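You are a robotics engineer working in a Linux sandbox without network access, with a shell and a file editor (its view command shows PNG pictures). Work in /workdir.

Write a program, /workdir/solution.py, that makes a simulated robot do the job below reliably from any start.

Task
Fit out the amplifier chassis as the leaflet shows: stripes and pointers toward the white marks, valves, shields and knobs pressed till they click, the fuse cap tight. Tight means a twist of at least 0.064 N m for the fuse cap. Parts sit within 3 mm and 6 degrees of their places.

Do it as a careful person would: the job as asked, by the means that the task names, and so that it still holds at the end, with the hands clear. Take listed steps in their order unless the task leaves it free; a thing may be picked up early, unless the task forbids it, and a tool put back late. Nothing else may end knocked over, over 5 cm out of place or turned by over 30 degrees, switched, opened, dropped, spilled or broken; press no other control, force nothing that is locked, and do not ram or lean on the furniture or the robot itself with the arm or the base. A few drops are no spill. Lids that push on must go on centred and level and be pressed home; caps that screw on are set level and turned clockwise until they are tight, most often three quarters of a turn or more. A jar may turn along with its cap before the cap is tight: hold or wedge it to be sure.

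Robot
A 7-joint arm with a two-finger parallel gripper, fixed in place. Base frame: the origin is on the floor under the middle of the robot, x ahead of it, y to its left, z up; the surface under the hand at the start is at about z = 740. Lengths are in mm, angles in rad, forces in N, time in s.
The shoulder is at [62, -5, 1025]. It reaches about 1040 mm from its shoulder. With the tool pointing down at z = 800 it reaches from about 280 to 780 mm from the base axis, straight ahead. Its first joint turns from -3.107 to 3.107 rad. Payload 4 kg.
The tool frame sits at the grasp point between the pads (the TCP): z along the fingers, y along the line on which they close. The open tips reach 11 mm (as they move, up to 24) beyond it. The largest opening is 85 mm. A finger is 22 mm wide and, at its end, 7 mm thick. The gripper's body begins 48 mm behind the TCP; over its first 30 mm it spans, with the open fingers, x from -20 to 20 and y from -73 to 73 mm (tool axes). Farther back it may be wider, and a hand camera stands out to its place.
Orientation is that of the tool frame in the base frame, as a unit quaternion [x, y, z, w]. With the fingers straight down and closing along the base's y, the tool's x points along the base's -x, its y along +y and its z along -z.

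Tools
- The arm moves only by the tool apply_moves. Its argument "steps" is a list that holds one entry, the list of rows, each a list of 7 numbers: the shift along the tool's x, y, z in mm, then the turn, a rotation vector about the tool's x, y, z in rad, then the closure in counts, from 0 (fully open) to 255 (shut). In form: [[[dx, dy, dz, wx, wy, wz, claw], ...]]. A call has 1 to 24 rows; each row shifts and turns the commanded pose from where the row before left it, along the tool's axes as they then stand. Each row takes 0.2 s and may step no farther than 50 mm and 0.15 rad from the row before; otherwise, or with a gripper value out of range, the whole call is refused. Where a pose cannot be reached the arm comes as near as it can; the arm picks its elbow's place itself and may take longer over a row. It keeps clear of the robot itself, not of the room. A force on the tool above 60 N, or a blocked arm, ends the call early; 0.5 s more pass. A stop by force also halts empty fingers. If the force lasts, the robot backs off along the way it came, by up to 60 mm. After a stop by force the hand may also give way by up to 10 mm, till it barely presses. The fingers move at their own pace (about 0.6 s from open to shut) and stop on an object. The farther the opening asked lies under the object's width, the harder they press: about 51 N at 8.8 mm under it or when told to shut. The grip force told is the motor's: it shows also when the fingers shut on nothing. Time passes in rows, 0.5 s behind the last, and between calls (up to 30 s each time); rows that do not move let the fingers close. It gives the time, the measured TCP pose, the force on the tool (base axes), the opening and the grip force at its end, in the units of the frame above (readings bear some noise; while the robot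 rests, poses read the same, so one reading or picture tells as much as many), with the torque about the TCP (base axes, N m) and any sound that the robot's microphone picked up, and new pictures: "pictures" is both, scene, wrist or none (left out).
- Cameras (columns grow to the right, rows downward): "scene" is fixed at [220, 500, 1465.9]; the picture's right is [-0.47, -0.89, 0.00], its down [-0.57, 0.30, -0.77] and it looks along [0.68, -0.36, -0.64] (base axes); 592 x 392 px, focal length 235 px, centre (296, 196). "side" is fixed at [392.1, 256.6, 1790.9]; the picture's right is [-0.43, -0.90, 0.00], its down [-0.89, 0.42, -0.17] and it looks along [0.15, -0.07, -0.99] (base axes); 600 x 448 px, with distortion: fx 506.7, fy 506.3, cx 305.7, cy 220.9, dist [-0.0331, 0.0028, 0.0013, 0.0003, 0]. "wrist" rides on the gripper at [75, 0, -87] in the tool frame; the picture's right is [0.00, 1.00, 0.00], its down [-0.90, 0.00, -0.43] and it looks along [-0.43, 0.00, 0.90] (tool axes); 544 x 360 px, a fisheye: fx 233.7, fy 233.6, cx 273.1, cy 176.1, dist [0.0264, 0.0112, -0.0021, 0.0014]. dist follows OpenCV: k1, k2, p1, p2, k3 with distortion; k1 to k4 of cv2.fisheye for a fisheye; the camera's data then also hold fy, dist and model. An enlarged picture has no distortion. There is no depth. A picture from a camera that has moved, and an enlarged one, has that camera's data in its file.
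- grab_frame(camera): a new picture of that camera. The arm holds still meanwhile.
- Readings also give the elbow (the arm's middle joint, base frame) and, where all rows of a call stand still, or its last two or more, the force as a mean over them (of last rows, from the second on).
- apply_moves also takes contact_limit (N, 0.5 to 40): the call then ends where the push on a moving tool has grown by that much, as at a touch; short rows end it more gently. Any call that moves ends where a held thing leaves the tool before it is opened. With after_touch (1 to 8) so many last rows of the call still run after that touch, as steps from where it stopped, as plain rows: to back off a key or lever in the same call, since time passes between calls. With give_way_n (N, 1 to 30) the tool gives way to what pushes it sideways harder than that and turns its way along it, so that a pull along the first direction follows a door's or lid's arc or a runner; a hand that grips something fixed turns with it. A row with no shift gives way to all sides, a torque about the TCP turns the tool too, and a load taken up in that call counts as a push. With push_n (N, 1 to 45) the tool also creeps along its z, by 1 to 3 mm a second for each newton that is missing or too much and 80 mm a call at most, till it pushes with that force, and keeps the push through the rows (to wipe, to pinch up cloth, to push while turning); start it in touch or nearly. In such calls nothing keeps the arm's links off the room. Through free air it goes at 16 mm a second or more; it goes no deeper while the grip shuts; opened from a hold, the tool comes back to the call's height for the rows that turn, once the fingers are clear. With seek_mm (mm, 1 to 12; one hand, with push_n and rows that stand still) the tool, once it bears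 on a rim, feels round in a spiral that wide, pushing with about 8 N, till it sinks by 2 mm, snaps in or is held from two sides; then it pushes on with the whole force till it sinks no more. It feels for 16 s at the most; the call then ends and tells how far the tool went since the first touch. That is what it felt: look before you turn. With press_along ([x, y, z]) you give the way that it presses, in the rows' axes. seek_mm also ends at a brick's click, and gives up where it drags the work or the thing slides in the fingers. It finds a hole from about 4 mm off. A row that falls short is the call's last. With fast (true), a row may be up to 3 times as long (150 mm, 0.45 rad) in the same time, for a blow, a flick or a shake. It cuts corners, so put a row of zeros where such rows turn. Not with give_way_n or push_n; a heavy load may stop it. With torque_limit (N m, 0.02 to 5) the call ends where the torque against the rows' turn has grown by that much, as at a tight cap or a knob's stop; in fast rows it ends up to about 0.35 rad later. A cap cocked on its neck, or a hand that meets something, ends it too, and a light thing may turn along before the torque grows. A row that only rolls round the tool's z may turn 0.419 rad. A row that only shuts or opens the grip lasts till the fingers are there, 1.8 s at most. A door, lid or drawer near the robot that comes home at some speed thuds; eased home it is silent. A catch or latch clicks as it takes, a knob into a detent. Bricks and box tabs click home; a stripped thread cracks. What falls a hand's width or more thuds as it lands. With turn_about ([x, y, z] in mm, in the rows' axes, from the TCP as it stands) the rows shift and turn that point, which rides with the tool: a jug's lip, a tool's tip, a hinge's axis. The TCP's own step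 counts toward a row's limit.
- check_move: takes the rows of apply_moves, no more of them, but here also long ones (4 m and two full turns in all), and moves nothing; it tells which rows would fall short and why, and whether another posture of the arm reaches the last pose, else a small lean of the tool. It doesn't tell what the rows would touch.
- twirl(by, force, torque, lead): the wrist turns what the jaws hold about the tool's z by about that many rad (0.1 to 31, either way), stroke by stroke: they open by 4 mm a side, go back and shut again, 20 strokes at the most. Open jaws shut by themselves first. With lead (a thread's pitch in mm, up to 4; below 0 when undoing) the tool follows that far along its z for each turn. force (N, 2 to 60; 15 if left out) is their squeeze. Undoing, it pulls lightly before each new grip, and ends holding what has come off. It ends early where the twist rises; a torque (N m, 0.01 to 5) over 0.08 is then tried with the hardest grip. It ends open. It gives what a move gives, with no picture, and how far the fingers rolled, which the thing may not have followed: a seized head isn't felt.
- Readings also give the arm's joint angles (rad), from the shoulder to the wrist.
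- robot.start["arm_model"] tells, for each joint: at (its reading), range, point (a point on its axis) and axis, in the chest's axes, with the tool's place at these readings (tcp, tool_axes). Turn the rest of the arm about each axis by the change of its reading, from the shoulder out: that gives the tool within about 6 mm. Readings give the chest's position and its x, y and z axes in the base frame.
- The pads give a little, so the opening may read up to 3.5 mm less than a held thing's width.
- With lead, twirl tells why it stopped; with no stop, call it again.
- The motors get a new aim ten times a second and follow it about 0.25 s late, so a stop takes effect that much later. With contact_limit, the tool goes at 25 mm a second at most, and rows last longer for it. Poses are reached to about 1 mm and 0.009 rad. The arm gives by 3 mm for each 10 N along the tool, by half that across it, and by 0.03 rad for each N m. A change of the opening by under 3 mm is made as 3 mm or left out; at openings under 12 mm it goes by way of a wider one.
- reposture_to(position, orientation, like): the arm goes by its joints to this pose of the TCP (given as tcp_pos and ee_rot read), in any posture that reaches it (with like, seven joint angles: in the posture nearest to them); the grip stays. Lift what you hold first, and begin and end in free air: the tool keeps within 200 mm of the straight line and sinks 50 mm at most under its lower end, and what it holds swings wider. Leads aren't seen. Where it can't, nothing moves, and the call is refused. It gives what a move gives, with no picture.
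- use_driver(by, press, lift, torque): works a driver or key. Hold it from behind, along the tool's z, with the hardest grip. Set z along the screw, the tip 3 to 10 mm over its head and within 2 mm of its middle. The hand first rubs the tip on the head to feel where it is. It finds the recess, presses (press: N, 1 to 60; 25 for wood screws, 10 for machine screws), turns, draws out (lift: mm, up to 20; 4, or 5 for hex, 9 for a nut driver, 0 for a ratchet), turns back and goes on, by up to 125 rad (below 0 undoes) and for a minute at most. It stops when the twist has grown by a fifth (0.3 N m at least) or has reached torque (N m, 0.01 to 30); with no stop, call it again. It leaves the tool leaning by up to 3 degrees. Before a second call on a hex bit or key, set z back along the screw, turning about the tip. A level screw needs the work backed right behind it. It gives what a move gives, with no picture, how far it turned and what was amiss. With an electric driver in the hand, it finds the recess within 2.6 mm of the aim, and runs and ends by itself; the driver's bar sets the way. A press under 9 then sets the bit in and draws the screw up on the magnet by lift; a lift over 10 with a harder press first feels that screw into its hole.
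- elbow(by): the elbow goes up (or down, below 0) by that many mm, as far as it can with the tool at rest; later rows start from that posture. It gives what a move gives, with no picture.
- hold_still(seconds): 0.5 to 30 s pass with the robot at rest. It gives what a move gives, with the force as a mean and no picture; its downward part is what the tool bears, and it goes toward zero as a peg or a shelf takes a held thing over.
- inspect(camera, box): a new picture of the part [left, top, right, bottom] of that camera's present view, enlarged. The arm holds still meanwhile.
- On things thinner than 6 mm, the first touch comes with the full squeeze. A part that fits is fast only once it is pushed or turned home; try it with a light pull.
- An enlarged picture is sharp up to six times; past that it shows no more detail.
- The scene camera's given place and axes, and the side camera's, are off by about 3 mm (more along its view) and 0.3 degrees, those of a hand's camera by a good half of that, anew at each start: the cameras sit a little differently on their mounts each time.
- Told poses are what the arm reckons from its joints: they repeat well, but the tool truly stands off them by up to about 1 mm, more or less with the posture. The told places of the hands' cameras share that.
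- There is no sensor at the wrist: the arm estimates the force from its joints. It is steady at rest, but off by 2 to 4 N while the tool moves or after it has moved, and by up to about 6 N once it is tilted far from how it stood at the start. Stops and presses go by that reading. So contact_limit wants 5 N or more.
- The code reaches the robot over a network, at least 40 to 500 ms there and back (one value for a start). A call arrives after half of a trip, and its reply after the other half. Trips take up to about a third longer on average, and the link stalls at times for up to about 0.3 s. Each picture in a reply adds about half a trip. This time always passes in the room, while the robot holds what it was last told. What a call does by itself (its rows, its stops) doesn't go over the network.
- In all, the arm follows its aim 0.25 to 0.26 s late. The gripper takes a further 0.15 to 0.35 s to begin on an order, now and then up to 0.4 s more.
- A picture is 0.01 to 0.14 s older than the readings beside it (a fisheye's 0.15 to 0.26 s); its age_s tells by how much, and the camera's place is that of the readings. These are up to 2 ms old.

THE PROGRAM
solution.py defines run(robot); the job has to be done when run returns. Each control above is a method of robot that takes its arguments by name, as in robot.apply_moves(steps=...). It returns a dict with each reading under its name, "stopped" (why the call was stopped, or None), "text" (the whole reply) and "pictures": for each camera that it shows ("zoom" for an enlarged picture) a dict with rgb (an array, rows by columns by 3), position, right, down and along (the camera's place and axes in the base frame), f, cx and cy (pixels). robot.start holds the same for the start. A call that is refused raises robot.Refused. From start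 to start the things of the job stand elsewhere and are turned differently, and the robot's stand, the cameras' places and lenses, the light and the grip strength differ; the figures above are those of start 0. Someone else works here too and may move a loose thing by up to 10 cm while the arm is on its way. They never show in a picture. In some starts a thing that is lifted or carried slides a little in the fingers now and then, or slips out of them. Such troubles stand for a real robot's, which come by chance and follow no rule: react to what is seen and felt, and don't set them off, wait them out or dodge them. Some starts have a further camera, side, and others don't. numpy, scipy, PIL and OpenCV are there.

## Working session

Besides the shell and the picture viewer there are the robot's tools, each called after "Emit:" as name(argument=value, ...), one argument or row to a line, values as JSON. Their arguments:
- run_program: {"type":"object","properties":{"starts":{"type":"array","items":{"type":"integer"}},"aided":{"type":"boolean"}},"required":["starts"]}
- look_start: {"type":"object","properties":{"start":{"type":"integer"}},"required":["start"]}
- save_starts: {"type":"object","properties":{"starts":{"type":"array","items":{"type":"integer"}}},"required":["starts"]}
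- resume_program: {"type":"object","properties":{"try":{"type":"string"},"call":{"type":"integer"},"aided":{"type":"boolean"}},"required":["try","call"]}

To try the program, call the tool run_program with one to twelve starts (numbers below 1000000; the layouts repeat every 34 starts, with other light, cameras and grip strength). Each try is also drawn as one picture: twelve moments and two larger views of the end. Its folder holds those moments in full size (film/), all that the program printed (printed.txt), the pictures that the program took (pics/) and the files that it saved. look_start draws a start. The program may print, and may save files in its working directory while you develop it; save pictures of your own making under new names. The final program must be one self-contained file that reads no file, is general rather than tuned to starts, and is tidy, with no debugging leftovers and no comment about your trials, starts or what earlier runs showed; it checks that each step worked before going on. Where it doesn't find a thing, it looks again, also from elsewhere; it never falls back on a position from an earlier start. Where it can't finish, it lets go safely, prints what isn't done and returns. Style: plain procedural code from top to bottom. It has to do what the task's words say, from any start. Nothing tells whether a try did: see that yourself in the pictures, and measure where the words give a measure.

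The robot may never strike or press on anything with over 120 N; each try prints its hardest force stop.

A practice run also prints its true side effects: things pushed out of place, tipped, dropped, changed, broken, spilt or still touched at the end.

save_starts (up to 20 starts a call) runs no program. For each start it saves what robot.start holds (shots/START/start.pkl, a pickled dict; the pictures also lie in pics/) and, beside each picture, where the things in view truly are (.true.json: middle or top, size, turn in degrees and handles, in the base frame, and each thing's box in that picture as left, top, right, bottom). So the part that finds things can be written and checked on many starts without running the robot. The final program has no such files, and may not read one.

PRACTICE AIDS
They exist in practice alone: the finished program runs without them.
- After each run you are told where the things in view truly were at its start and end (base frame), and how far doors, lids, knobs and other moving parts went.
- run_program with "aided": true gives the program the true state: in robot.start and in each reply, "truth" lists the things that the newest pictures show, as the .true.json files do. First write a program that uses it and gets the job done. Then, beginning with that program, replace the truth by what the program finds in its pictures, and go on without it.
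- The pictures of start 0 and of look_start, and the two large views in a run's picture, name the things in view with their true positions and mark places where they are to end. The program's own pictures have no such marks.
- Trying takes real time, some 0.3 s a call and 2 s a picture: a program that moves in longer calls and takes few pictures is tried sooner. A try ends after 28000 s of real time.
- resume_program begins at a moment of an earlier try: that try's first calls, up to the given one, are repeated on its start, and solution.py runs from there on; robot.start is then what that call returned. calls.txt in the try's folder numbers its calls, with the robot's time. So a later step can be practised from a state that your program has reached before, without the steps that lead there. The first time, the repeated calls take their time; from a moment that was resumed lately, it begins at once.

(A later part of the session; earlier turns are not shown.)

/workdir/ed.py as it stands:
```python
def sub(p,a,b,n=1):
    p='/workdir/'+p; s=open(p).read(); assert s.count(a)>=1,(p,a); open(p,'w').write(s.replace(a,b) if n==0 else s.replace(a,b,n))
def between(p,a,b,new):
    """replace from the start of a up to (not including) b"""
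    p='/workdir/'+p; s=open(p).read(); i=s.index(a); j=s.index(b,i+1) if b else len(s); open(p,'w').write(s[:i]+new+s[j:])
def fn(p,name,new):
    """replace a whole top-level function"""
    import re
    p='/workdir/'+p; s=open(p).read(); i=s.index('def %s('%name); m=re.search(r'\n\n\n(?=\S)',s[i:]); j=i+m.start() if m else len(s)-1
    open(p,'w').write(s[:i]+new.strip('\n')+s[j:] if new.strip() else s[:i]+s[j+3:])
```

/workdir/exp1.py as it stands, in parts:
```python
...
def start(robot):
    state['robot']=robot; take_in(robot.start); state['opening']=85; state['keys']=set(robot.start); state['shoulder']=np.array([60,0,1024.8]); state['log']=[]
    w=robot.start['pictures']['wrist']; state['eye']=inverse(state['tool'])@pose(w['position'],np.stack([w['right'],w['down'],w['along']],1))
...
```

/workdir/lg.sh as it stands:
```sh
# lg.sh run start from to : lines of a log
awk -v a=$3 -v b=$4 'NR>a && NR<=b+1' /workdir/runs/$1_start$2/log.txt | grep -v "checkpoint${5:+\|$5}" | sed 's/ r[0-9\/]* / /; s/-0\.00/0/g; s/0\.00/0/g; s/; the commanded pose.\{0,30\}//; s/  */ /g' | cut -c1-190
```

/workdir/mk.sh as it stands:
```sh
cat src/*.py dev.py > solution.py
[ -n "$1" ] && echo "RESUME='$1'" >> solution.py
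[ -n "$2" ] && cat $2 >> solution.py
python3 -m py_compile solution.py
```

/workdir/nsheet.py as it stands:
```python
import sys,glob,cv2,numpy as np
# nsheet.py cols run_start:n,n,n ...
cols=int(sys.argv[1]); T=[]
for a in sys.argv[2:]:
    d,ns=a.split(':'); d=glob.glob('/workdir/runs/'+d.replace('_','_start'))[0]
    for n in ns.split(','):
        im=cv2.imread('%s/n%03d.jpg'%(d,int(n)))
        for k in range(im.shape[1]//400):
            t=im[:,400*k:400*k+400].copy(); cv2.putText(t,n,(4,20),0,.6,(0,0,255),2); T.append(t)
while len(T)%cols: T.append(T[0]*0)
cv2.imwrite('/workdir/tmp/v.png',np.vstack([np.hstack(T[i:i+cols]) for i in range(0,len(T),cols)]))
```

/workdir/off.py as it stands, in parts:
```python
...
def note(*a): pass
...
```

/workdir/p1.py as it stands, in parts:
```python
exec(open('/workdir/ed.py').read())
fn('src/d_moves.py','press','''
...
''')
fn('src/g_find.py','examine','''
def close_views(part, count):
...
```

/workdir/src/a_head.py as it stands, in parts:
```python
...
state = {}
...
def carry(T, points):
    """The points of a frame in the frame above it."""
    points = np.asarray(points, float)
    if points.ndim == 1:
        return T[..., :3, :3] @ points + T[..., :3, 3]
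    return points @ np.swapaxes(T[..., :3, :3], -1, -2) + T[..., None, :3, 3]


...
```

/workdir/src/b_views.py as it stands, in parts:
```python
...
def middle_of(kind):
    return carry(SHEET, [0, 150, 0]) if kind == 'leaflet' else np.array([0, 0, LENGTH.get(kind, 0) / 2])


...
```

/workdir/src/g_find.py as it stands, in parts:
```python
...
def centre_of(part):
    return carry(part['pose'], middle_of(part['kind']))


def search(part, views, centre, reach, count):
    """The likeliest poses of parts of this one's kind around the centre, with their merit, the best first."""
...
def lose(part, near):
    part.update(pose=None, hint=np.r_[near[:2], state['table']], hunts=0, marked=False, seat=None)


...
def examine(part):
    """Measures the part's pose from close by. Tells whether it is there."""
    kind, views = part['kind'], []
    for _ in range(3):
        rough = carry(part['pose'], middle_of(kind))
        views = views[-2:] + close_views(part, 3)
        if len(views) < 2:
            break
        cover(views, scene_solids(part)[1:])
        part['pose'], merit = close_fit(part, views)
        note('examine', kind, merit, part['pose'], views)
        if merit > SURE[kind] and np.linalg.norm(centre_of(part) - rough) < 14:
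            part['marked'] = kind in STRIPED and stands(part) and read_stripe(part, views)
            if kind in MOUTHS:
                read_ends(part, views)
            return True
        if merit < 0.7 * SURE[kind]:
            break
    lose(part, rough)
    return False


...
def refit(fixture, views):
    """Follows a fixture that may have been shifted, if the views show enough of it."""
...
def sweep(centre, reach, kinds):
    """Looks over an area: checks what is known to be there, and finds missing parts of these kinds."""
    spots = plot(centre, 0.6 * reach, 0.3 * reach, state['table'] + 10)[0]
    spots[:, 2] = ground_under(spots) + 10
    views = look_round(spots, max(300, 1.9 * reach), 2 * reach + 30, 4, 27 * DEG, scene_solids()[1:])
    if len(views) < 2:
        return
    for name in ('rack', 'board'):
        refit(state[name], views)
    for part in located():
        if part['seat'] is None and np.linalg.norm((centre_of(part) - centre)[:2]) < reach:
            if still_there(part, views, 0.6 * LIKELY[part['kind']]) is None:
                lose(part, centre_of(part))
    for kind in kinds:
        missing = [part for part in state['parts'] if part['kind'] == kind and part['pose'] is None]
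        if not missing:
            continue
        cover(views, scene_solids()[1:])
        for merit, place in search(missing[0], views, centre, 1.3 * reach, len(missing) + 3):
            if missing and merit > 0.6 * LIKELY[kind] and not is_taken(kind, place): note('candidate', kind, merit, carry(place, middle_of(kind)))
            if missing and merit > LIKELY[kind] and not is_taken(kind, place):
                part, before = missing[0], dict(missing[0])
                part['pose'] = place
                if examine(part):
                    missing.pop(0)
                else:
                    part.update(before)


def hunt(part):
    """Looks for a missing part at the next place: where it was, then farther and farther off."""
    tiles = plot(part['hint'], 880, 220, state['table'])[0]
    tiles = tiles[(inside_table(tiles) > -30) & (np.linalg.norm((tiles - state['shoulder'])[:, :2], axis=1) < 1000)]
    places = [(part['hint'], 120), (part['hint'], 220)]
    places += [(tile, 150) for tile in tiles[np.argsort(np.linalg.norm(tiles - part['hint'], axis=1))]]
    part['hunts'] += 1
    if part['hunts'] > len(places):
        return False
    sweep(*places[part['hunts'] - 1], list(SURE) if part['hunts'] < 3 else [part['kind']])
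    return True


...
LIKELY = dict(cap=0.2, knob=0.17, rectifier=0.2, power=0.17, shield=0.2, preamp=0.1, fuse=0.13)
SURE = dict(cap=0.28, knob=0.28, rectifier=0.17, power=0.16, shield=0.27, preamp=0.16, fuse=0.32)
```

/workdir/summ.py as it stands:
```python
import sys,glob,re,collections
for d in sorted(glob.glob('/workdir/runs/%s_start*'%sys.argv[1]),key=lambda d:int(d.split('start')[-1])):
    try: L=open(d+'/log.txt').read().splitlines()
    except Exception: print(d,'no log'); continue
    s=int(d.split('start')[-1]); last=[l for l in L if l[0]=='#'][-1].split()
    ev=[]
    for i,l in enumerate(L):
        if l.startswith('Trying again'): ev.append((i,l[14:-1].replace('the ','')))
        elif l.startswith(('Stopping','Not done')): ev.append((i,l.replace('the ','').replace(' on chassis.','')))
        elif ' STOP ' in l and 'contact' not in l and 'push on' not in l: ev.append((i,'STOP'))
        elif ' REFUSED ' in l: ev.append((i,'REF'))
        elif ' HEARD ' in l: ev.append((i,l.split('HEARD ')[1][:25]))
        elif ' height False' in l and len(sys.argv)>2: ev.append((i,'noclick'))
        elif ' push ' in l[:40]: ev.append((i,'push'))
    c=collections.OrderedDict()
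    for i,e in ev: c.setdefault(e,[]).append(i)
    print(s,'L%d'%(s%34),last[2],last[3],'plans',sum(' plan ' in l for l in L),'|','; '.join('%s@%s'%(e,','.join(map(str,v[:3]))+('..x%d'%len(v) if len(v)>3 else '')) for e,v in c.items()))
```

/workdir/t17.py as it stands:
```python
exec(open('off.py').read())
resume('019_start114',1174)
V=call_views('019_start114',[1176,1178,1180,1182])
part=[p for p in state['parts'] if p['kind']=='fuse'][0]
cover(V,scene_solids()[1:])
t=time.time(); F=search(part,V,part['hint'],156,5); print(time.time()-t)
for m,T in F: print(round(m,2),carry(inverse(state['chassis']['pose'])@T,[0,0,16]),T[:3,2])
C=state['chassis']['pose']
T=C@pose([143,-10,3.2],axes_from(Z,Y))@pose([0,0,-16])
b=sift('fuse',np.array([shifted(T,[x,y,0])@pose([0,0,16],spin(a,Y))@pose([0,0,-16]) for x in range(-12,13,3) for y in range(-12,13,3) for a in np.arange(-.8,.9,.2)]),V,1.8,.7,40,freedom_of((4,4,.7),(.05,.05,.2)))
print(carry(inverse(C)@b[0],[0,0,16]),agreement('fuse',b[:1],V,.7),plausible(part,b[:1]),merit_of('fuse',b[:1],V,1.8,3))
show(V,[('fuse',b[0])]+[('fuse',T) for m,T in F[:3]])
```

View /workdir/tmp/v.png

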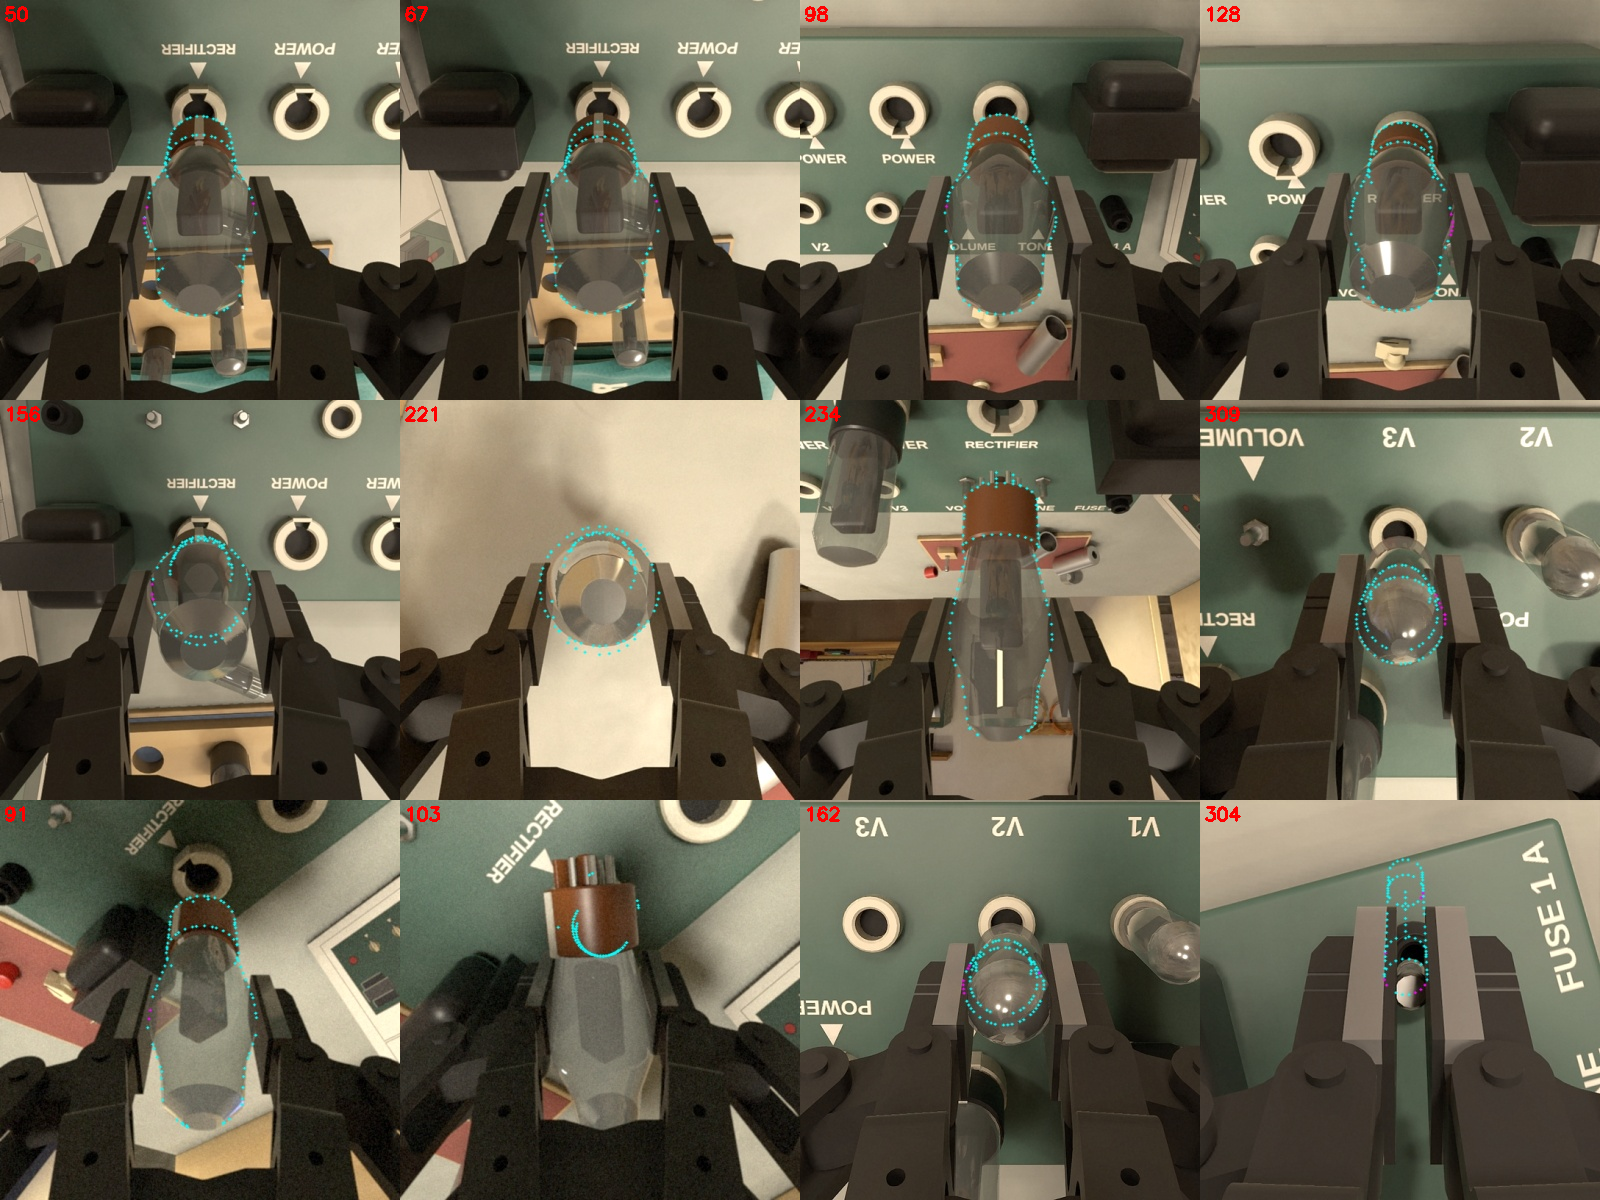

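```bash
cd /workdir; ls runs/019_start114/pics | grep json | sed 's/_.*//' | sort -n | awk '$1>1160 && $1<1200' | tr '\n' ' '; echo; awk '/inspect/ && $1>1160 && $1<1200{printf "%s ",$1}' runs/019_start114/calls.txt; echo; grep -c REFUSED runs/019_start114/log.txt; awk 'NR<440' runs/019_start114/log.txt | grep -c REFUSED; sed -n 441,446p runs/019_start114/log.txt | cut -c1-100
```

```text
1161 1162 1177 1187 1188 1198 
1162 1164 1166 1168 1170 1174 1176 1178 1180 1182 1185 1188 1190 1193 1196 
6
3
Trying again: the fuse is not in its seat.
#441 c1174 t2709 r4424 checkpoint
#442 c1183 t2734 r4445 refit chassis [0.39] [ 0.06  0.78 -0.  ]
#443 c1183 t2734 r4449 candidate fuse 0.20 [ 512.5  -465.68  789.51]
#444 c1191 t2765 r4470 examine fuse 0.11 <506.9 -459.5 788.7 z(0.69 -0.71 -0.13) yaw44.0>
#445 c1199 t2783 r4485 examine fuse 0.13 <524.8 -477.3 784.4 z(-0.69 0.70 0.15) yaw-136.8>
```

```bash
cd /workdir; export OMP_NUM_THREADS=1 OPENBLAS_NUM_THREADS=1; python3 - <<'E'
exec(open('/workdir/ed.py').read())
sub('src/g_find.py',"""        refit(state[name], views)
""","""        refit(state[name], views)
    note('sweep', 'chassis', np.round(centre), reach, state['chassis']['pose'], views)
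""")
E
sed -i "s/^V=call_views.*/V=noted('019_start114',437)['views']+noted('019_start114',438)['views'][-1:]/" t17.py; python3 t17.py
```

```text
1.4624462127685547
0.37 [125.6  -14.75   2.43] [ 0.03  1.   -0.01]
0.2 [69.08  0.64  3.04] [-0.67  0.74  0.02]
0.1 [182.3  -55.53 -30.67] [ 0.02 -0.02  1.  ]
0.09 [182.49  51.3  -30.75] [0.   0.01 1.  ]
0.08 [ -14.94 -265.52  -23.29] [0. 0. 1.]
0.08 [172.73 -85.56 -43.78] [ 0.95 -0.3   0.  ]
[125.86 -14.76   2.07] (array([0.45]), array([0.59]), array([2.52])) [1.] [0.19]
```

View /workdir/tmp/v.png

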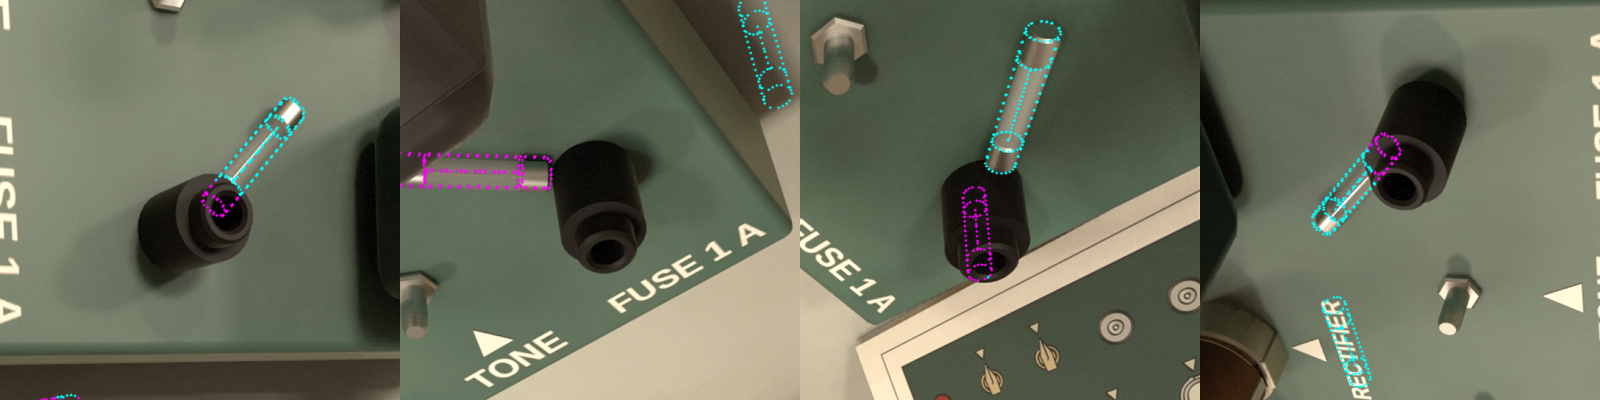

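```bash
cd /workdir; python3 - <<'E'
exec(open('/workdir/ed.py').read())
sub('src/g_find.py',"    places = [(part['hint'], 120), (part['hint'], 220)]\n","    places = [(part['hint'], reach) for reach in ((55, 120) if part['kind'] == 'fuse' and part['moves'] else (120, 220))]\n")
sub('src/g_find.py',"max(300, 1.9 * reach)","160 + 1.2 * reach")
sub('src/g_find.py',"fuse=0.32)","fuse=0.28)")
sub('src/g_find.py',"    kind, views = part['kind'], []\n    for _ in range(3):\n        rough = carry(part['pose'], middle_of(kind))","    kind, views, expected = part['kind'], [], centre_of(part)\n    for _ in range(3):\n        rough = centre_of(part)")
sub('src/g_find.py',"    lose(part, rough)\n","    lose(part, expected)\n")
E
cat > x1.py <<'E'
PROFILE=True; CAP=2200; REAL=3600
_print(os.getcwd())
import re
_s=re.search(r'start(\d+)',os.getcwd())
ONLY=('fuse','cap','knob') if _s and int(_s.group(1)) in (153,144,148) else ('rectifier','power','preamp') if _s else ('rectifier','power','fuse','cap')
E
sh mk.sh "" x1.py
```

```text
(no output)
```

Emit:
run_program(
  starts=[136,139,143,144,148,153],
)

```text
start 136: the program ran to its end; ended at 1283 s after 566 calls; force stops 0; side effects: none; picture: runs/020_start136/film.png
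truly, at the start (base frame, mm): amplifier chassis middle [658.0, 188.0, 789.0], turned -92.0 degrees; power valve middle [660.0, 442.0, 793.0], turned -90.0 degrees; power valve middle [617.0, 375.0, 755.0], turned -94.0 degrees; rectifier valve middle [728.0, 442.0, 800.0], turned -90.0 degrees; preamp valve middle [660.0, 508.0, 783.0], turned -90.0 degrees; valve shield middle [621.0, -39.0, 761.0], turned 109.0 degrees; preamp valve middle [670.0, 382.0, 764.0], turned -110.0 degrees; valve shield middle [540.0, -104.0, 760.0], turned 180.0 degrees; preamp valve middle [592.0, 442.0, 783.0], turned -90.0 degrees; valve shield middle [757.0, -40.0, 761.0], turned 18.0 degrees; pointer knob middle [531.0, -153.0, 752.0], turned -123.0 degrees; pointer knob middle [654.0, -165.0, 752.0], turned -23.0 degrees; fuse cap middle [747.0, -162.0, 749.0], turned 66.0 degrees; shield board middle [660.0, -85.0, 749.0], turned -90.0 degrees
truly, at the end (base frame, mm): amplifier chassis middle [658.0, 188.0, 789.0], turned -92.0 degrees; cartridge fuse middle [580.0, -52.0, 764.0], turned -90.0 degrees; power valve middle [701.0, 250.0, 831.0], turned -92.0 degrees; power valve middle [699.0, 189.0, 831.0], turned -92.0 degrees; rectifier valve middle [697.0, 126.0, 839.0], turned -92.0 degrees; preamp valve middle [625.0, 269.0, 818.0], turned -113.0 degrees; valve shield middle [621.0, -39.0, 761.0], turned 109.0 degrees; preamp valve middle [623.0, 213.0, 818.0], turned -95.0 degrees; valve shield middle [540.0, -104.0, 760.0], turned 180.0 degrees; preamp valve middle [627.0, 325.0, 818.0], turned 162.0 degrees; valve shield middle [757.0, -40.0, 761.0], turned 18.0 degrees; pointer knob middle [531.0, -153.0, 752.0], turned -123.0 degrees; pointer knob middle [654.0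, -165.0, 752.0], turned -23.0 degrees; fuse cap middle [747.0, -162.0, 749.0], turned 66.0 degrees; valve rack middle [658.0, 477.0, 750.0], turned -93.0 degrees; amplifier leaflet middle [898.0, 229.0, 873.0], turned -89.0 degrees
/workdir/runs/020_start136
open: shield shield shield fuse cap knob knob t1283

start 139: the program ran to its end; ended at 993 s after 533 calls; force stops 0; side effects: none; picture: runs/020_start139/film.png
truly, at the start (base frame, mm): amplifier chassis middle [640.0, 55.0, 789.0], turned 90.0 degrees; power valve middle [640.0, -192.0, 793.0], turned 90.0 degrees; power valve middle [572.0, -258.0, 793.0], turned 90.0 degrees; rectifier valve middle [572.0, -192.0, 800.0], turned 90.0 degrees; preamp valve middle [592.0, -135.0, 750.0], turned 69.0 degrees; valve shield middle [674.0, 344.0, 761.0], turned 163.0 degrees; preamp valve middle [708.0, -258.0, 783.0], turned 90.0 degrees; valve shield middle [770.0, 474.0, 754.0], turned -125.0 degrees; preamp valve middle [708.0, -192.0, 783.0], turned 90.0 degrees; valve shield middle [631.0, 396.0, 761.0], turned 82.0 degrees; pointer knob middle [578.0, 397.0, 758.0], turned 167.0 degrees; pointer knob middle [529.0, 375.0, 758.0], turned -125.0 degrees; fuse cap middle [772.0, 340.0, 749.0], turned 93.0 degrees
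truly, at the end (base frame, mm): amplifier chassis middle [640.0, 55.0, 789.0], turned 90.0 degrees; power valve middle [598.0, -8.0, 831.0], turned 90.0 degrees; power valve middle [598.0, 53.0, 831.0], turned 90.0 degrees; rectifier valve middle [598.0, 116.0, 839.0], turned 90.0 degrees; preamp valve middle [675.0, 31.0, 818.0], turned 175.0 degrees; valve shield middle [674.0, 344.0, 761.0], turned 163.0 degrees; preamp valve middle [675.0, -81.0, 818.0], turned -161.0 degrees; valve shield middle [770.0, 474.0, 754.0], turned -125.0 degrees; preamp valve middle [676.0, -26.0, 818.0], turned -163.0 degrees; valve shield middle [631.0, 396.0, 761.0], turned 82.0 degrees; pointer knob middle [578.0, 397.0, 758.0], turned 167.0 degrees; pointer knob middle [529.0, 375.0, 758.0], turned -125.0 degrees; fuse cap middle [772.0, 340.0, 749.0], turned 93.0 degrees; shield board middle [640.0, 335.0, 749.0], turned 90.0 degrees; amplifier leaflet middle [380.0, 94.0, 873.0], turned 90.0 degrees; valve rack middle [640.0, -226.0, 750.0], turned 90.0 degrees
/workdir/runs/020_start139
open: shield shield shield fuse cap knob knob t993

start 143: the program ran to its end; ended at 768 s after 404 calls; force stops 0; side effects: none; picture: runs/020_start143/film.png
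truly, at the start (base frame, mm): amplifier chassis middle [573.0, 67.0, 789.0], turned -88.0 degrees; power valve middle [618.0, 281.0, 755.0], turned 114.0 degrees; power valve middle [678.0, 408.0, 793.0], turned -90.0 degrees; rectifier valve middle [678.0, 342.0, 800.0], turned -90.0 degrees; preamp valve middle [565.0, 294.0, 750.0], turned -173.0 degrees; valve shield middle [660.0, -164.0, 761.0], turned -61.0 degrees; preamp valve middle [542.0, 408.0, 783.0], turned -90.0 degrees; valve shield middle [833.0, -300.0, 754.0], turned -19.0 degrees; preamp valve middle [542.0, 342.0, 783.0], turned -90.0 degrees; valve shield middle [537.0, -264.0, 759.0], turned -90.0 degrees; pointer knob middle [584.0, -140.0, 758.0], turned -129.0 degrees; pointer knob middle [567.0, -201.0, 758.0], turned 68.0 degrees; fuse cap middle [522.0, -194.0, 757.0], turned -28.0 degrees; shield board middle [610.0, -185.0, 749.0], turned -90.0 degrees
truly, at the end (base frame, mm): amplifier chassis middle [573.0, 67.0, 789.0], turned -88.0 degrees; power valve middle [615.0, 71.0, 832.0], turned -102.0 degrees; power valve middle [612.0, 131.0, 831.0], turned -88.0 degrees; rectifier valve middle [616.0, 7.0, 839.0], turned -88.0 degrees; preamp valve middle [537.0, 90.0, 818.0], turned -137.0 degrees; valve shield middle [660.0, -164.0, 761.0], turned -61.0 degrees; preamp valve middle [536.0, 146.0, 818.0], turned -87.0 degrees; valve shield middle [833.0, -300.0, 754.0], turned -19.0 degrees; preamp valve middle [534.0, 202.0, 818.0], turned -70.0 degrees; valve shield middle [537.0, -264.0, 759.0], turned -90.0 degrees; pointer knob middle [584.0, -140.0, 758.0], turned -129.0 degrees; pointer knob middle [567.0, -201.0, 758.0], turned 68.0 degrees; fuse cap middle [522.0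, -194.0, 757.0], turned -28.0 degrees; shield board middle [610.0, -185.0, 749.0], turned -90.0 degrees; amplifier leaflet middle [831.0, 131.0, 873.0], turned -91.0 degrees; valve rack middle [610.0, 375.0, 750.0], turned -90.0 degrees
/workdir/runs/020_start143
open: shield shield shield fuse cap knob knob t768

start 144: the program ran to its end; ended at 487 s after 245 calls; force stops 0; side effects: none; picture: runs/020_start144/film.png
truly, at the start (base frame, mm): amplifier chassis middle [573.0, 105.0, 789.0], turned -91.0 degrees; cartridge fuse middle [531.0, -148.0, 764.0], turned -94.0 degrees; power valve middle [610.0, 342.0, 793.0], turned -90.0 degrees; power valve middle [678.0, 408.0, 793.0], turned -90.0 degrees; rectifier valve middle [678.0, 342.0, 800.0], turned -90.0 degrees; preamp valve middle [610.0, 408.0, 783.0], turned -90.0 degrees; valve shield middle [682.0, -114.0, 759.0], turned 86.0 degrees; preamp valve middle [542.0, 408.0, 783.0], turned -90.0 degrees; valve shield middle [619.0, -109.0, 759.0], turned 86.0 degrees; preamp valve middle [542.0, 342.0, 783.0], turned -90.0 degrees; valve shield middle [703.0, -361.0, 754.0], turned 133.0 degrees; pointer knob middle [695.0, -169.0, 758.0], turned 39.0 degrees; pointer knob middle [706.0, -226.0, 758.0], turned 44.0 degrees; fuse cap middle [563.0, -122.0, 757.0], turned 180.0 degrees; amplifier leaflet middle [847.0, 71.0, 873.0], turned -91.0 degrees; valve rack middle [610.0, 375.0, 750.0], turned -90.0 degrees
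truly, at the end (base frame, mm): amplifier chassis middle [573.0, 105.0, 789.0], turned -91.0 degrees; power valve middle [610.0, 342.0, 793.0], turned -90.0 degrees; power valve middle [678.0, 408.0, 793.0], turned -90.0 degrees; rectifier valve middle [678.0, 342.0, 800.0], turned -90.0 degrees; preamp valve middle [610.0, 408.0, 783.0], turned -90.0 degrees; valve shield middle [682.0, -114.0, 759.0], turned 86.0 degrees; preamp valve middle [542.0, 408.0, 783.0], turned -90.0 degrees; valve shield middle [619.0, -109.0, 759.0], turned 86.0 degrees; preamp valve middle [542.0, 342.0, 783.0], turned -90.0 degrees; valve shield middle [703.0, -361.0, 754.0], turned 133.0 degrees; pointer knob middle [532.0, 16.0, 798.0], turned -91.0 degrees; pointer knob middle [534.0, 70.0, 798.0], turned -89.0 degrees; fuse cap middle [535.0, -37.0, 813.0], turned -172.0 degrees; shield board middle [609.0, -186.0, 749.0], turned -94.0 degrees; amplifier leaflet middle [847.0, 71.0, 873.0], turned -91.0 degrees; valve rack middle [610.0, 375.0, 750.0], turned -90.0 degrees
/workdir/runs/020_start144
open: rectifier power power preamp preamp preamp shield shield shield t487

start 148: the program ran to its end; ended at 716 s after 337 calls; force stops 0; side effects: none; picture: runs/020_start148/film.png
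truly, at the start (base frame, mm): amplifier chassis middle [515.0, -462.0, 789.0], turned 132.0 degrees; power valve middle [317.0, -588.0, 793.0], turned 45.0 degrees; power valve middle [222.0, -587.0, 793.0], turned 45.0 degrees; rectifier valve middle [269.0, -540.0, 800.0], turned 45.0 degrees; preamp valve middle [369.0, -545.0, 750.0], turned 17.0 degrees; valve shield middle [610.0, -152.0, 761.0], turned 146.0 degrees; preamp valve middle [318.0, -683.0, 783.0], turned 45.0 degrees; valve shield middle [662.0, -94.0, 761.0], turned 45.0 degrees; preamp valve middle [365.0, -636.0, 783.0], turned 45.0 degrees; valve shield middle [621.0, -227.0, 761.0], turned -150.0 degrees; pointer knob middle [633.0, -293.0, 748.0], turned -145.0 degrees; pointer knob middle [737.0, -215.0, 758.0], turned 75.0 degrees; fuse cap middle [829.0, -260.0, 749.0], turned -28.0 degrees; amplifier leaflet middle [248.0, -300.0, 873.0], turned 45.0 degrees; valve rack middle [293.0, -612.0, 750.0], turned 45.0 degrees
truly, at the end (base frame, mm): amplifier chassis middle [515.0, -462.0, 789.0], turned 132.0 degrees; power valve middle [317.0, -588.0, 793.0], turned 45.0 degrees; power valve middle [222.0, -587.0, 793.0], turned 45.0 degrees; rectifier valve middle [269.0, -540.0, 800.0], turned 45.0 degrees; preamp valve middle [369.0, -545.0, 750.0], turned 17.0 degrees; valve shield middle [610.0, -152.0, 761.0], turned 135.0 degrees; preamp valve middle [318.0, -683.0, 783.0], turned 45.0 degrees; valve shield middle [662.0, -94.0, 761.0], turned 45.0 degrees; preamp valve middle [365.0, -636.0, 783.0], turned 45.0 degrees; valve shield middle [621.0, -227.0, 761.0], turned -150.0 degrees; pointer knob middle [519.0, -409.0, 798.0], turned 135.0 degrees; pointer knob middle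 [483.0, -369.0, 798.0], turned 131.0 degrees; fuse cap middle [446.0, -332.0, 813.0], turned -180.0 degrees; shield board middle [689.0, -216.0, 749.0], turned 45.0 degrees; amplifier leaflet middle [248.0, -300.0, 873.0], turned 45.0 degrees; valve rack middle [293.0, -612.0, 750.0], turned 45.0 degrees
/workdir/runs/020_start148
open: rectifier power power preamp preamp preamp shield shield shield t716

start 153: the program ran to its end; ended at 1943 s after 840 calls; force stops 0; side effects: none; picture: runs/020_start153/film.png
truly, at the start (base frame, mm): amplifier chassis middle [588.0, 98.0, 789.0], turned -96.0 degrees; power valve middle [610.0, 342.0, 793.0], turned -90.0 degrees; power valve middle [678.0, 408.0, 793.0], turned -90.0 degrees; rectifier valve middle [678.0, 342.0, 800.0], turned -90.0 degrees; preamp valve middle [610.0, 408.0, 783.0], turned -90.0 degrees; valve shield middle [500.0, -361.0, 754.0], turned -123.0 degrees; preamp valve middle [542.0, 408.0, 783.0], turned -90.0 degrees; valve shield middle [695.0, -218.0, 780.0], turned -90.0 degrees; preamp valve middle [542.0, 342.0, 783.0], turned -90.0 degrees; valve shield middle [539.0, -324.0, 754.0], turned -144.0 degrees; pointer knob middle [654.0, -159.0, 758.0], turned -21.0 degrees; pointer knob middle [605.0, -150.0, 758.0], turned -105.0 degrees; fuse cap middle [561.0, -171.0, 757.0], turned 12.0 degrees; valve rack middle [610.0, 375.0, 750.0], turned -90.0 degrees
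truly, at the end (base frame, mm): amplifier chassis middle [588.0, 98.0, 789.0], turned -96.0 degrees; cartridge fuse middle [538.0, -40.0, 802.0], turned 175.0 degrees; power valve middle [610.0, 342.0, 793.0], turned -90.0 degrees; power valve middle [678.0, 408.0, 793.0], turned -90.0 degrees; rectifier valve middle [678.0, 342.0, 800.0], turned -90.0 degrees; preamp valve middle [610.0, 408.0, 783.0], turned -90.0 degrees; valve shield middle [500.0, -361.0, 754.0], turned -123.0 degrees; preamp valve middle [542.0, 408.0, 783.0], turned -90.0 degrees; valve shield middle [695.0, -218.0, 780.0], turned -90.0 degrees; preamp valve middle [542.0, 342.0, 783.0], turned -90.0 degrees; valve shield middle [539.0, -324.0, 754.0], turned -144.0 degrees; pointer knob middle [546.0, 66.0, 798.0], turned -95.0 degrees; pointer knob middle [540.0, 12.0, 798.0], turned -91.0 degrees; fuse cap middle [561.0, -171.0, 757.0], turned 12.0 degrees; shield board middle [610.0, -185.0, 749.0], turned -90.0 degrees; amplifier leaflet middle [853.0, 225.0, 873.0], turned -91.0 degrees
/workdir/runs/020_start153
open: rectifier power power preamp preamp preamp shield shield shield fuse cap t1943
```

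```bash
cd /workdir; python3 summ.py 020 x | cut -c1-500; grep -h checkpoint runs/020_start136/log.txt | tail -1; sh lg.sh 020 143 0 200 "candidate\|lean\|fixture\|sweep\|refit" | grep -n "" | grep -i "power\|stripe\|height\|touched\|chassis" | cut -d: -f2- | head -60
```

```text
136 L0 t1282 r1264/148 plans 10 | push@49; preamp is no longer where it was@104; hand met something on its way to preamp@159,186; Not done: shield at (-136, -35)@198; Not done: shield at (-80, -35)@199; Not done: shield at (-24, -35)@200; Not done: fuse at (143, -35)@201; Not done: cap at (143, -35)@202; Not done: knob at (36, -35)@203; Not done: knob at (90, -35)@204
139 L3 t992 r1153/107 plans 11 | noclick@37,46,55..x4; rectifier would not go into its seat@56; push@167; Not done: shield at (-136, -35)@205; Not done: shield at (-80, -35)@206; Not done: shield at (-24, -35)@207; Not done: fuse at (143, -35)@208; Not done: cap at (143, -35)@209; Not done: knob at (36, -35)@210; Not done: knob at (90, -35)@211
143 L7 t767 r931/98 plans 8 | noclick@40,114,123; push@65; REF@89; Not done: shield at (-136, -35)@172; Not done: shield at (-80, -35)@173; Not done: shield at (-24, -35)@174; Not done: fuse at (143, -35)@175; Not done: cap at (143, -35)@176; Not done: knob at (36, -35)@177; Not done: knob at (90, -35)@178
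144 L8 t486 r542/51 plans 4 | noclick@33,45,66..x4; Not done: rectifier at (61, 42)@94; Not done: power at (-63, 42)@95; Not done: power at (-2, 42)@96; Not done: preamp at (-136, -35)@97; Not done: preamp at (-80, -35)@98; Not done: preamp at (-24, -35)@99; Not done: shield at (-136, -35)@100; Not done: shield at (-80, -35)@101; Not done: shield at (-24, -35)@102
148 L12 t716 r826/101 plans 7 | noclick@33,53,97..x4; Not done: rectifier at (61, 42)@120; Not done: power at (-63, 42)@121; Not done: power at (-2, 42)@122; Not done: preamp at (-136, -35)@123; Not done: preamp at (-80, -35)@124; Not done: preamp at (-24, -35)@125; Not done: shield at (-136, -35)@126; Not done: shield at (-80, -35)@127; Not done: shield at (-24, -35)@128
153 L17 t1942 r1792/248 plans 4 | noclick@36,254,275; fuse is not in its seat@39; REF@209,210,211; knob did not go home@278; Not done: rectifier at (61, 42)@292; Not done: power at (-63, 42)@293; Not done: power at (-2, 42)@294; Not done: preamp at (-136, -35)@295; Not done: preamp at (-80, -35)@296; Not done: preamp at (-24, -35)@297; Not done: shield at (-136, -35)@298; Not done: shield at (-80, -35)@299; Not done: shield at (-24, -35)@300; Not done: fuse at (143, -35)@301; Not done: cap at (1
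#197 c565 t1282 r1264/148 checkpoint 465
#9 c32 t82 stripe [1.12 0. 0. ] [ 0.67 -0.5 0.63]
#10 c35 t90 stripe [1.12 0. 0. 2.74] [ 0.67 -0.5 0.63 0.99]
#12 c42 t109 examine power 0.36 <678.9 407.4 748.8 z(-0.01 0 1.00) yaw3.5>
#13 c42 t109 stripe [2.8 0. 0. ] [ 0.96 -0.53 0.6 ]
#15 c53 t134 examine power 0.47 <579.0 260.3 755.5 z(0.88 0.47 -0.02) yaw117.9>
#27 c93 t217 chassis [0.71] [0.62] [-0.32 -0.09 0.01] <573.0 66.8 786.3 z(0 0 1.00) yaw-88.2>
#28 c96 t222 touched 9.02
#40 c108 t236 height False <3.1 0.7 -1.1 z(-0.01 0 1.00) yaw-0.8>
#42 c111 t238 chassis [0.71] [0.63] [-0.29 -0.21 -0.1 ] <572.9 66.8 786.2 z(0 0 1.00) yaw-88.2>
#43 c116 t244 touched 10.70
#51 c125 t272 height True <0.5 1.6 -0.4 z(0 0 1.00) yaw-4.5>
#53 c128 t276 plan power 2.19 11,32 <-1.5 -5.6 67.0 z(0.07 0.25 -0.97) yaw-105.0> -63,42
#54 c132 t284 still there power 0.46 0.65 <678.9 407.9 749.2 z(-0.01 0 1.00) yaw-88.6>
#55 c137 t292 gripped power 28.10 28.60
#56 c142 t299 grip power [0.36 0.41 0.39] 0 43.73 <-0.4 0.2 0.0 z(0 0 1.00) yaw0.0> <613.1 131.3 826.4 z(0 0 1.00) yaw-88.0>
#57 c143 t299 chassis [0.69] [0.76] [-0.27 -0.05 -0.03] <573.0 66.8 786.2 z(0 0 1.00) yaw-88.2>
#58 c148 t306 touched 5.82
#63 c153 t313 height True <-0.2 0.1 -0.1 z(0 0 1.00) yaw0.2>
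#77 c185 t382 examine power 0.52 <597.1 257.4 755.4 z(0.86 0.51 -0.04) yaw179.9>
#86 c206 t425 plan power 1.63 5,354 <-17.5 4.7 32.1 z(0.93 -0.25 -0.26) yaw-15.0> None
#87 c211 t439 still there power 0.57 0.92 <597.2 256.7 756.0 z(0.86 0.51 -0.04) yaw-179.0>
#88 c217 t447 gripped power 31.60 31.40
#90 c226 t466 grip power [0.35 0.47 0.4 ] 0 38.99 <-0.8 -0.0 -0.5 z(0 0 1.00) yaw-0.0> <371.2 306.7 768.2 z(0.01 0 1.00) yaw-0.2>
#92 c238 t488 examine power 0.63 <371.2 307.5 739.5 z(0 0 1.00) yaw-26.1>
#93 c238 t488 stripe [0. 0. 2.01] [-0.07 -0.69 0.97]
#95 c238 t488 plan power 2.03 5,32 <-5.6 1.5 67.0 z(0.25 -0.07 -0.97) yaw165.0> -2,42
#96 c241 t495 still there power 0.73 0.60 <371.2 308.0 739.8 z(0 0 1.00) yaw179.3>
#97 c247 t504 gripped power 28.70 28.60
#98 c252 t515 grip power [0.45 0.52 0.52] 0 44.14 <-0.6 0.5 -0.5 z(0.01 0 1.00) yaw0.0> <614.4 70.5 826.2 z(0 0 1.00) yaw-88.2>
#99 c253 t515 chassis [0.65] [0.48] [-0.44 -0.01 0.04] <573.1 66.9 786.3 z(0 0 1.00) yaw-88.2>
#100 c256 t520 touched 10.38
#113 c270 t536 grip power [0.17 0.17 0.21] 2 31.99 <3.4 -0.7 3.7 z(-0.21 0.05 0.98) yaw0.3> <616.5 75.3 785.9 z(0.04 0.19 0.98) yaw-87.8>
#114 c270 t536 height False <-5.1 2.0 -0.5 z(-0.19 0.04 0.98) yaw0.3>
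#115 c272 t539 grip power [0.07 0.43 0.29] 1 33.15 <7.7 -2.0 7.1 z(-0.05 0.01 1.00) yaw0.0> <613.5 62.9 880.9 z(0.06 0.25 0.97) yaw-88.1>
#116 c273 t539 chassis [0.67] [0.64] [-0.19 0.01 0.07] <573.1 66.7 786.3 z(0 0 1.00) yaw-88.2>
#117 c278 t547 touched 10.46
#122 c285 t571 grip power [0.25 0.18 0.18] 0 33.54 <0.9 -0.3 0.5 z(0 0 1.00) yaw-0.0> <615.1 70.5 797.1 z(0 0.02 1.00) yaw-84.2>
#123 c285 t571 height False <-0.7 0.6 10.4 z(-0.01 0 1.00) yaw4.0>
#124 c287 t573 grip power [0.34 0.38 0.37] 0 33.75 <0.1 -0.0 0.1 z(0 0 1.00) yaw0.0> <615.5 68.5 827.0 z(0 0.02 1.00) yaw-84.3>
#125 c288 t573 chassis [0.61] [0.43] [-0.35 0.06 0.04] <573.1 66.8 786.3 z(0 0 1.00) yaw-88.2>
#126 c293 t580 touched 5.79
#129 c296 t583 height True <-0.3 0.5 2.0 z(0.01 -0.01 1.00) yaw-0.1>
#136 c313 t612 chassis [0.65] [0.53] [-0.77 0.52 0.02] <573.6 67.3 786.3 z(0 0 1.00) yaw-88.2>
#137 c316 t617 touched 6.31
#141 c320 t622 height True <0.8 0.4 0.0 z(0 0 1.00) yaw-0.0>
#147 c338 t647 chassis [0.63] [0.49] [-0.79 0.56 0.05] <573.6 67.3 786.3 z(0 0 1.00) yaw-88.2>
#148 c343 t654 touched 5.64
#152 c347 t659 height True <0.8 -1.0 -0.6 z(0 0.01 1.00) yaw-0.0>
#165 c391 t751 chassis [0.35] [0.1] [0. 0.34 0.02] <573.4 66.5 786.3 z(0 0 1.00) yaw-88.2>
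#166 c396 t758 touched 5.90
#170 c400 t763 height True <-0.3 0.8 0.5 z(0 0 1.00) yaw-60.1>
Not done: the shield at (-136, -35) on the chassis.
Not done: the shield at (-80, -35) on the chassis.
Not done: the shield at (-24, -35) on the chassis.
Not done: the fuse at (143, -35) on the chassis.
Not done: the cap at (143, -35) on the chassis.
Not done: the knob at (36, -35) on the chassis.
Not done: the knob at (90, -35) on the chassis.
```

```bash
cd /workdir; sh lg.sh 020 143 22 52 xx | cut -c1-170; echo;  sh lg.sh 020 143 99 130 "chassis\|grip" | cut -c1-170; python3 nsheet.py 4 020_143:26,39,41,98,113,115,122,124
```

```text
#23 c78 t190 plan rectifier 1.84 9,16 <-3.9 -3.9 79.1 z(0.18 0.18 -0.97) yaw-135.0> 61,42
#24 c83 t203 still there rectifier 0.45 0.57 <678.6 341.8 749.1 z(0 0 1.00) yaw-87.9>
#25 c88 t211 gripped rectifier 37.60 38.40
#26 c92 t217 grip rectifier [0.16 0.22 0.16] 0 41.98 <-0.0 0.6 0.6 z(0 0 1.00) yaw-0.0> <617.6 6.3 827.4 z(0 0 1.00) yaw-88.1>
#27 c93 t217 chassis [0.71] [0.62] [-0.32 -0.09 0.01] <573.0 66.8 786.3 z(0 0 1.00) yaw-88.2>
#28 c96 t222 touched 9.02
#29 c97 t223 lean 12 [-0.5 -1. -0.2] [0.7, 0.1, 8.2] 
#30 c98 t224 lean 20 [-0.3 -0.8 -1.4] [1.6, 0.4, 10.6] 
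#31 c99 t226 lean 28 [ 0.3 -1.6 -3.3] [1.3, 0.1, 16.4] 
#32 c100 t227 lean 28 [ 0.8 -2.1 -3.6] [2.0, -1.5, 18.8] 
#33 c101 t228 lean 36 [ 1. -2.1 -4. ] [2.5, -2.4, 22.5] 
#34 c102 t230 lean 44 [ 1.5 -2.1 -5. ] [2.7, -1.8, 27.0] 
#35 c103 t231 lean 52 [ 1.5 -2.1 -5.3] [2.5, -1.5, 32.6] 
#36 c104 t232 lean 60 [ 2.7 -2.3 -6.1] [4.2, -3.0, 38.5] 
#37 c105 t233 lean 68 [ 2.8 -5.3 -9.7] [6.2, -5.2, 39.1] 
#38 c106 t235 lean 68 [ 2.6 -4.7 -13.2] [6.0, -5.6, 39.0] 
#39 c108 t236 grip rectifier [0.03 0.14 0.11] 0 41.81 <-0.6 -0.4 -0.3 z(0 0 1.00) yaw0.0> <617.3 4.7 785.1 z(0 0.01 1.00) yaw-88.7>
#40 c108 t236 height False <3.1 0.7 -1.1 z(-0.01 0 1.00) yaw-0.8>
#41 c110 t238 grip rectifier [0.03 0.23 0.2 ] 1 48.87 <-2.9 -1.1 9.0 z(0.06 0.05 1.00) yaw-0.1> <615.4 9.3 831.7 z(0.05 -0.06 1.00) yaw-88.5>
#42 c111 t238 chassis [0.71] [0.63] [-0.29 -0.21 -0.1 ] <572.9 66.8 786.2 z(0 0 1.00) yaw-88.2>
#43 c116 t244 touched 10.70
#44 c117 t261 sought 8.94 None [0.2, 0.3, -1.3]
#45 c119 t264 lean 12 [-0.1 0.8 -0.6] [2.0, -1.5, 10.8] 
#46 c120 t265 lean 20 [ 0.5 1.1 -2.8] [1.3, -1.3, 14.3] 
#47 c121 t267 lean 20 [ 0.5 1.1 -2.8] [-0.3, -0.9, 18.8] 
#48 c122 t268 lean 28 [ 0.2 1.1 -2.9] [0.0, -0.3, 24.8] 
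#49 c123 t269 lean 36 [ 0.2 1.3 -5.6] [0.9, -0.6, 27.4] 
#50 c124 t271 lean 36 [ 0.7 1.7 -9.9] [4.0, 0.9, 21.8] snap
#51 c125 t272 height True <0.5 1.6 -0.4 z(0 0 1.00) yaw-4.5>

#100 c256 t520 touched 10.38
#101 c257 t521 lean 12 [-0.1 1.7 -0.3] [-0.1, 3.0, 8.5] 
#102 c258 t522 lean 20 [-0.2 1.6 -0.3] [-0.3, 1.4, 14.7] 
#103 c259 t524 lean 28 [-0.5 1.5 -1.6] [0.5, 1.7, 18.6] 
#104 c260 t525 lean 36 [ 0.2 1.2 -3.4] [1.3, 1.2, 25.1] 
#105 c261 t526 lean 36 [ 0.3 1.2 -3.4] [0.3, 1.3, 27.6] 
#106 c262 t527 lean 44 [ 0.2 1.2 -3.4] [-0.1, 1.0, 33.5] 
#107 c263 t529 lean 52 [ 0.4 1.5 -3.5] [0.8, 1.0, 39.3] 
#108 c264 t530 lean 60 [ 0.7 2.1 -3.9] [1.1, 1.8, 43.4] 
#109 c265 t531 lean 68 [ 1.3 6.6 -7.8] [2.7, 5.2, 41.5] 
#110 c266 t532 lean 68 [ 1.6 8.5 -10.4] [3.9, 7.5, 42.9] 
#111 c267 t534 lean 68 [ 1.8 8.3 -13.1] [3.3, 9.9, 44.2] 
#112 c268 t535 lean 68 [ 1.5 7.6 -18. ] [2.7, 7.9, 41.4] 
#114 c270 t536 height False <-5.1 2.0 -0.5 z(-0.19 0.04 0.98) yaw0.3>
#117 c278 t547 touched 10.46
#118 c279 t565 sought 10.08 None [0.9, 1.6, -0.1]
#119 c281 t567 lean 12 [ 0.3 -0.1 -0.2] [1.7, 3.2, 10.9] 
#120 c282 t568 lean 20 [ 0.2 -0.1 -0.4] [0.3, 1.4, 15.3] 
#121 c283 t570 lean 28 [ 0. -0.2 -0.4] [0.1, 1.9, 20.9] 
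#123 c285 t571 height False <-0.7 0.6 10.4 z(-0.01 0 1.00) yaw4.0>
#126 c293 t580 touched 5.79
#127 c294 t581 lean 12 [-0.4 -0.2 -0.3] [1.7, 1.7, 8.8] 
#128 c295 t582 lean 20 [-0.2 -0.4 -3.8] [3.6, 2.4, 7.7] snap
#129 c296 t583 height True <-0.3 0.5 2.0 z(0.01 -0.01 1.00) yaw-0.1>
```

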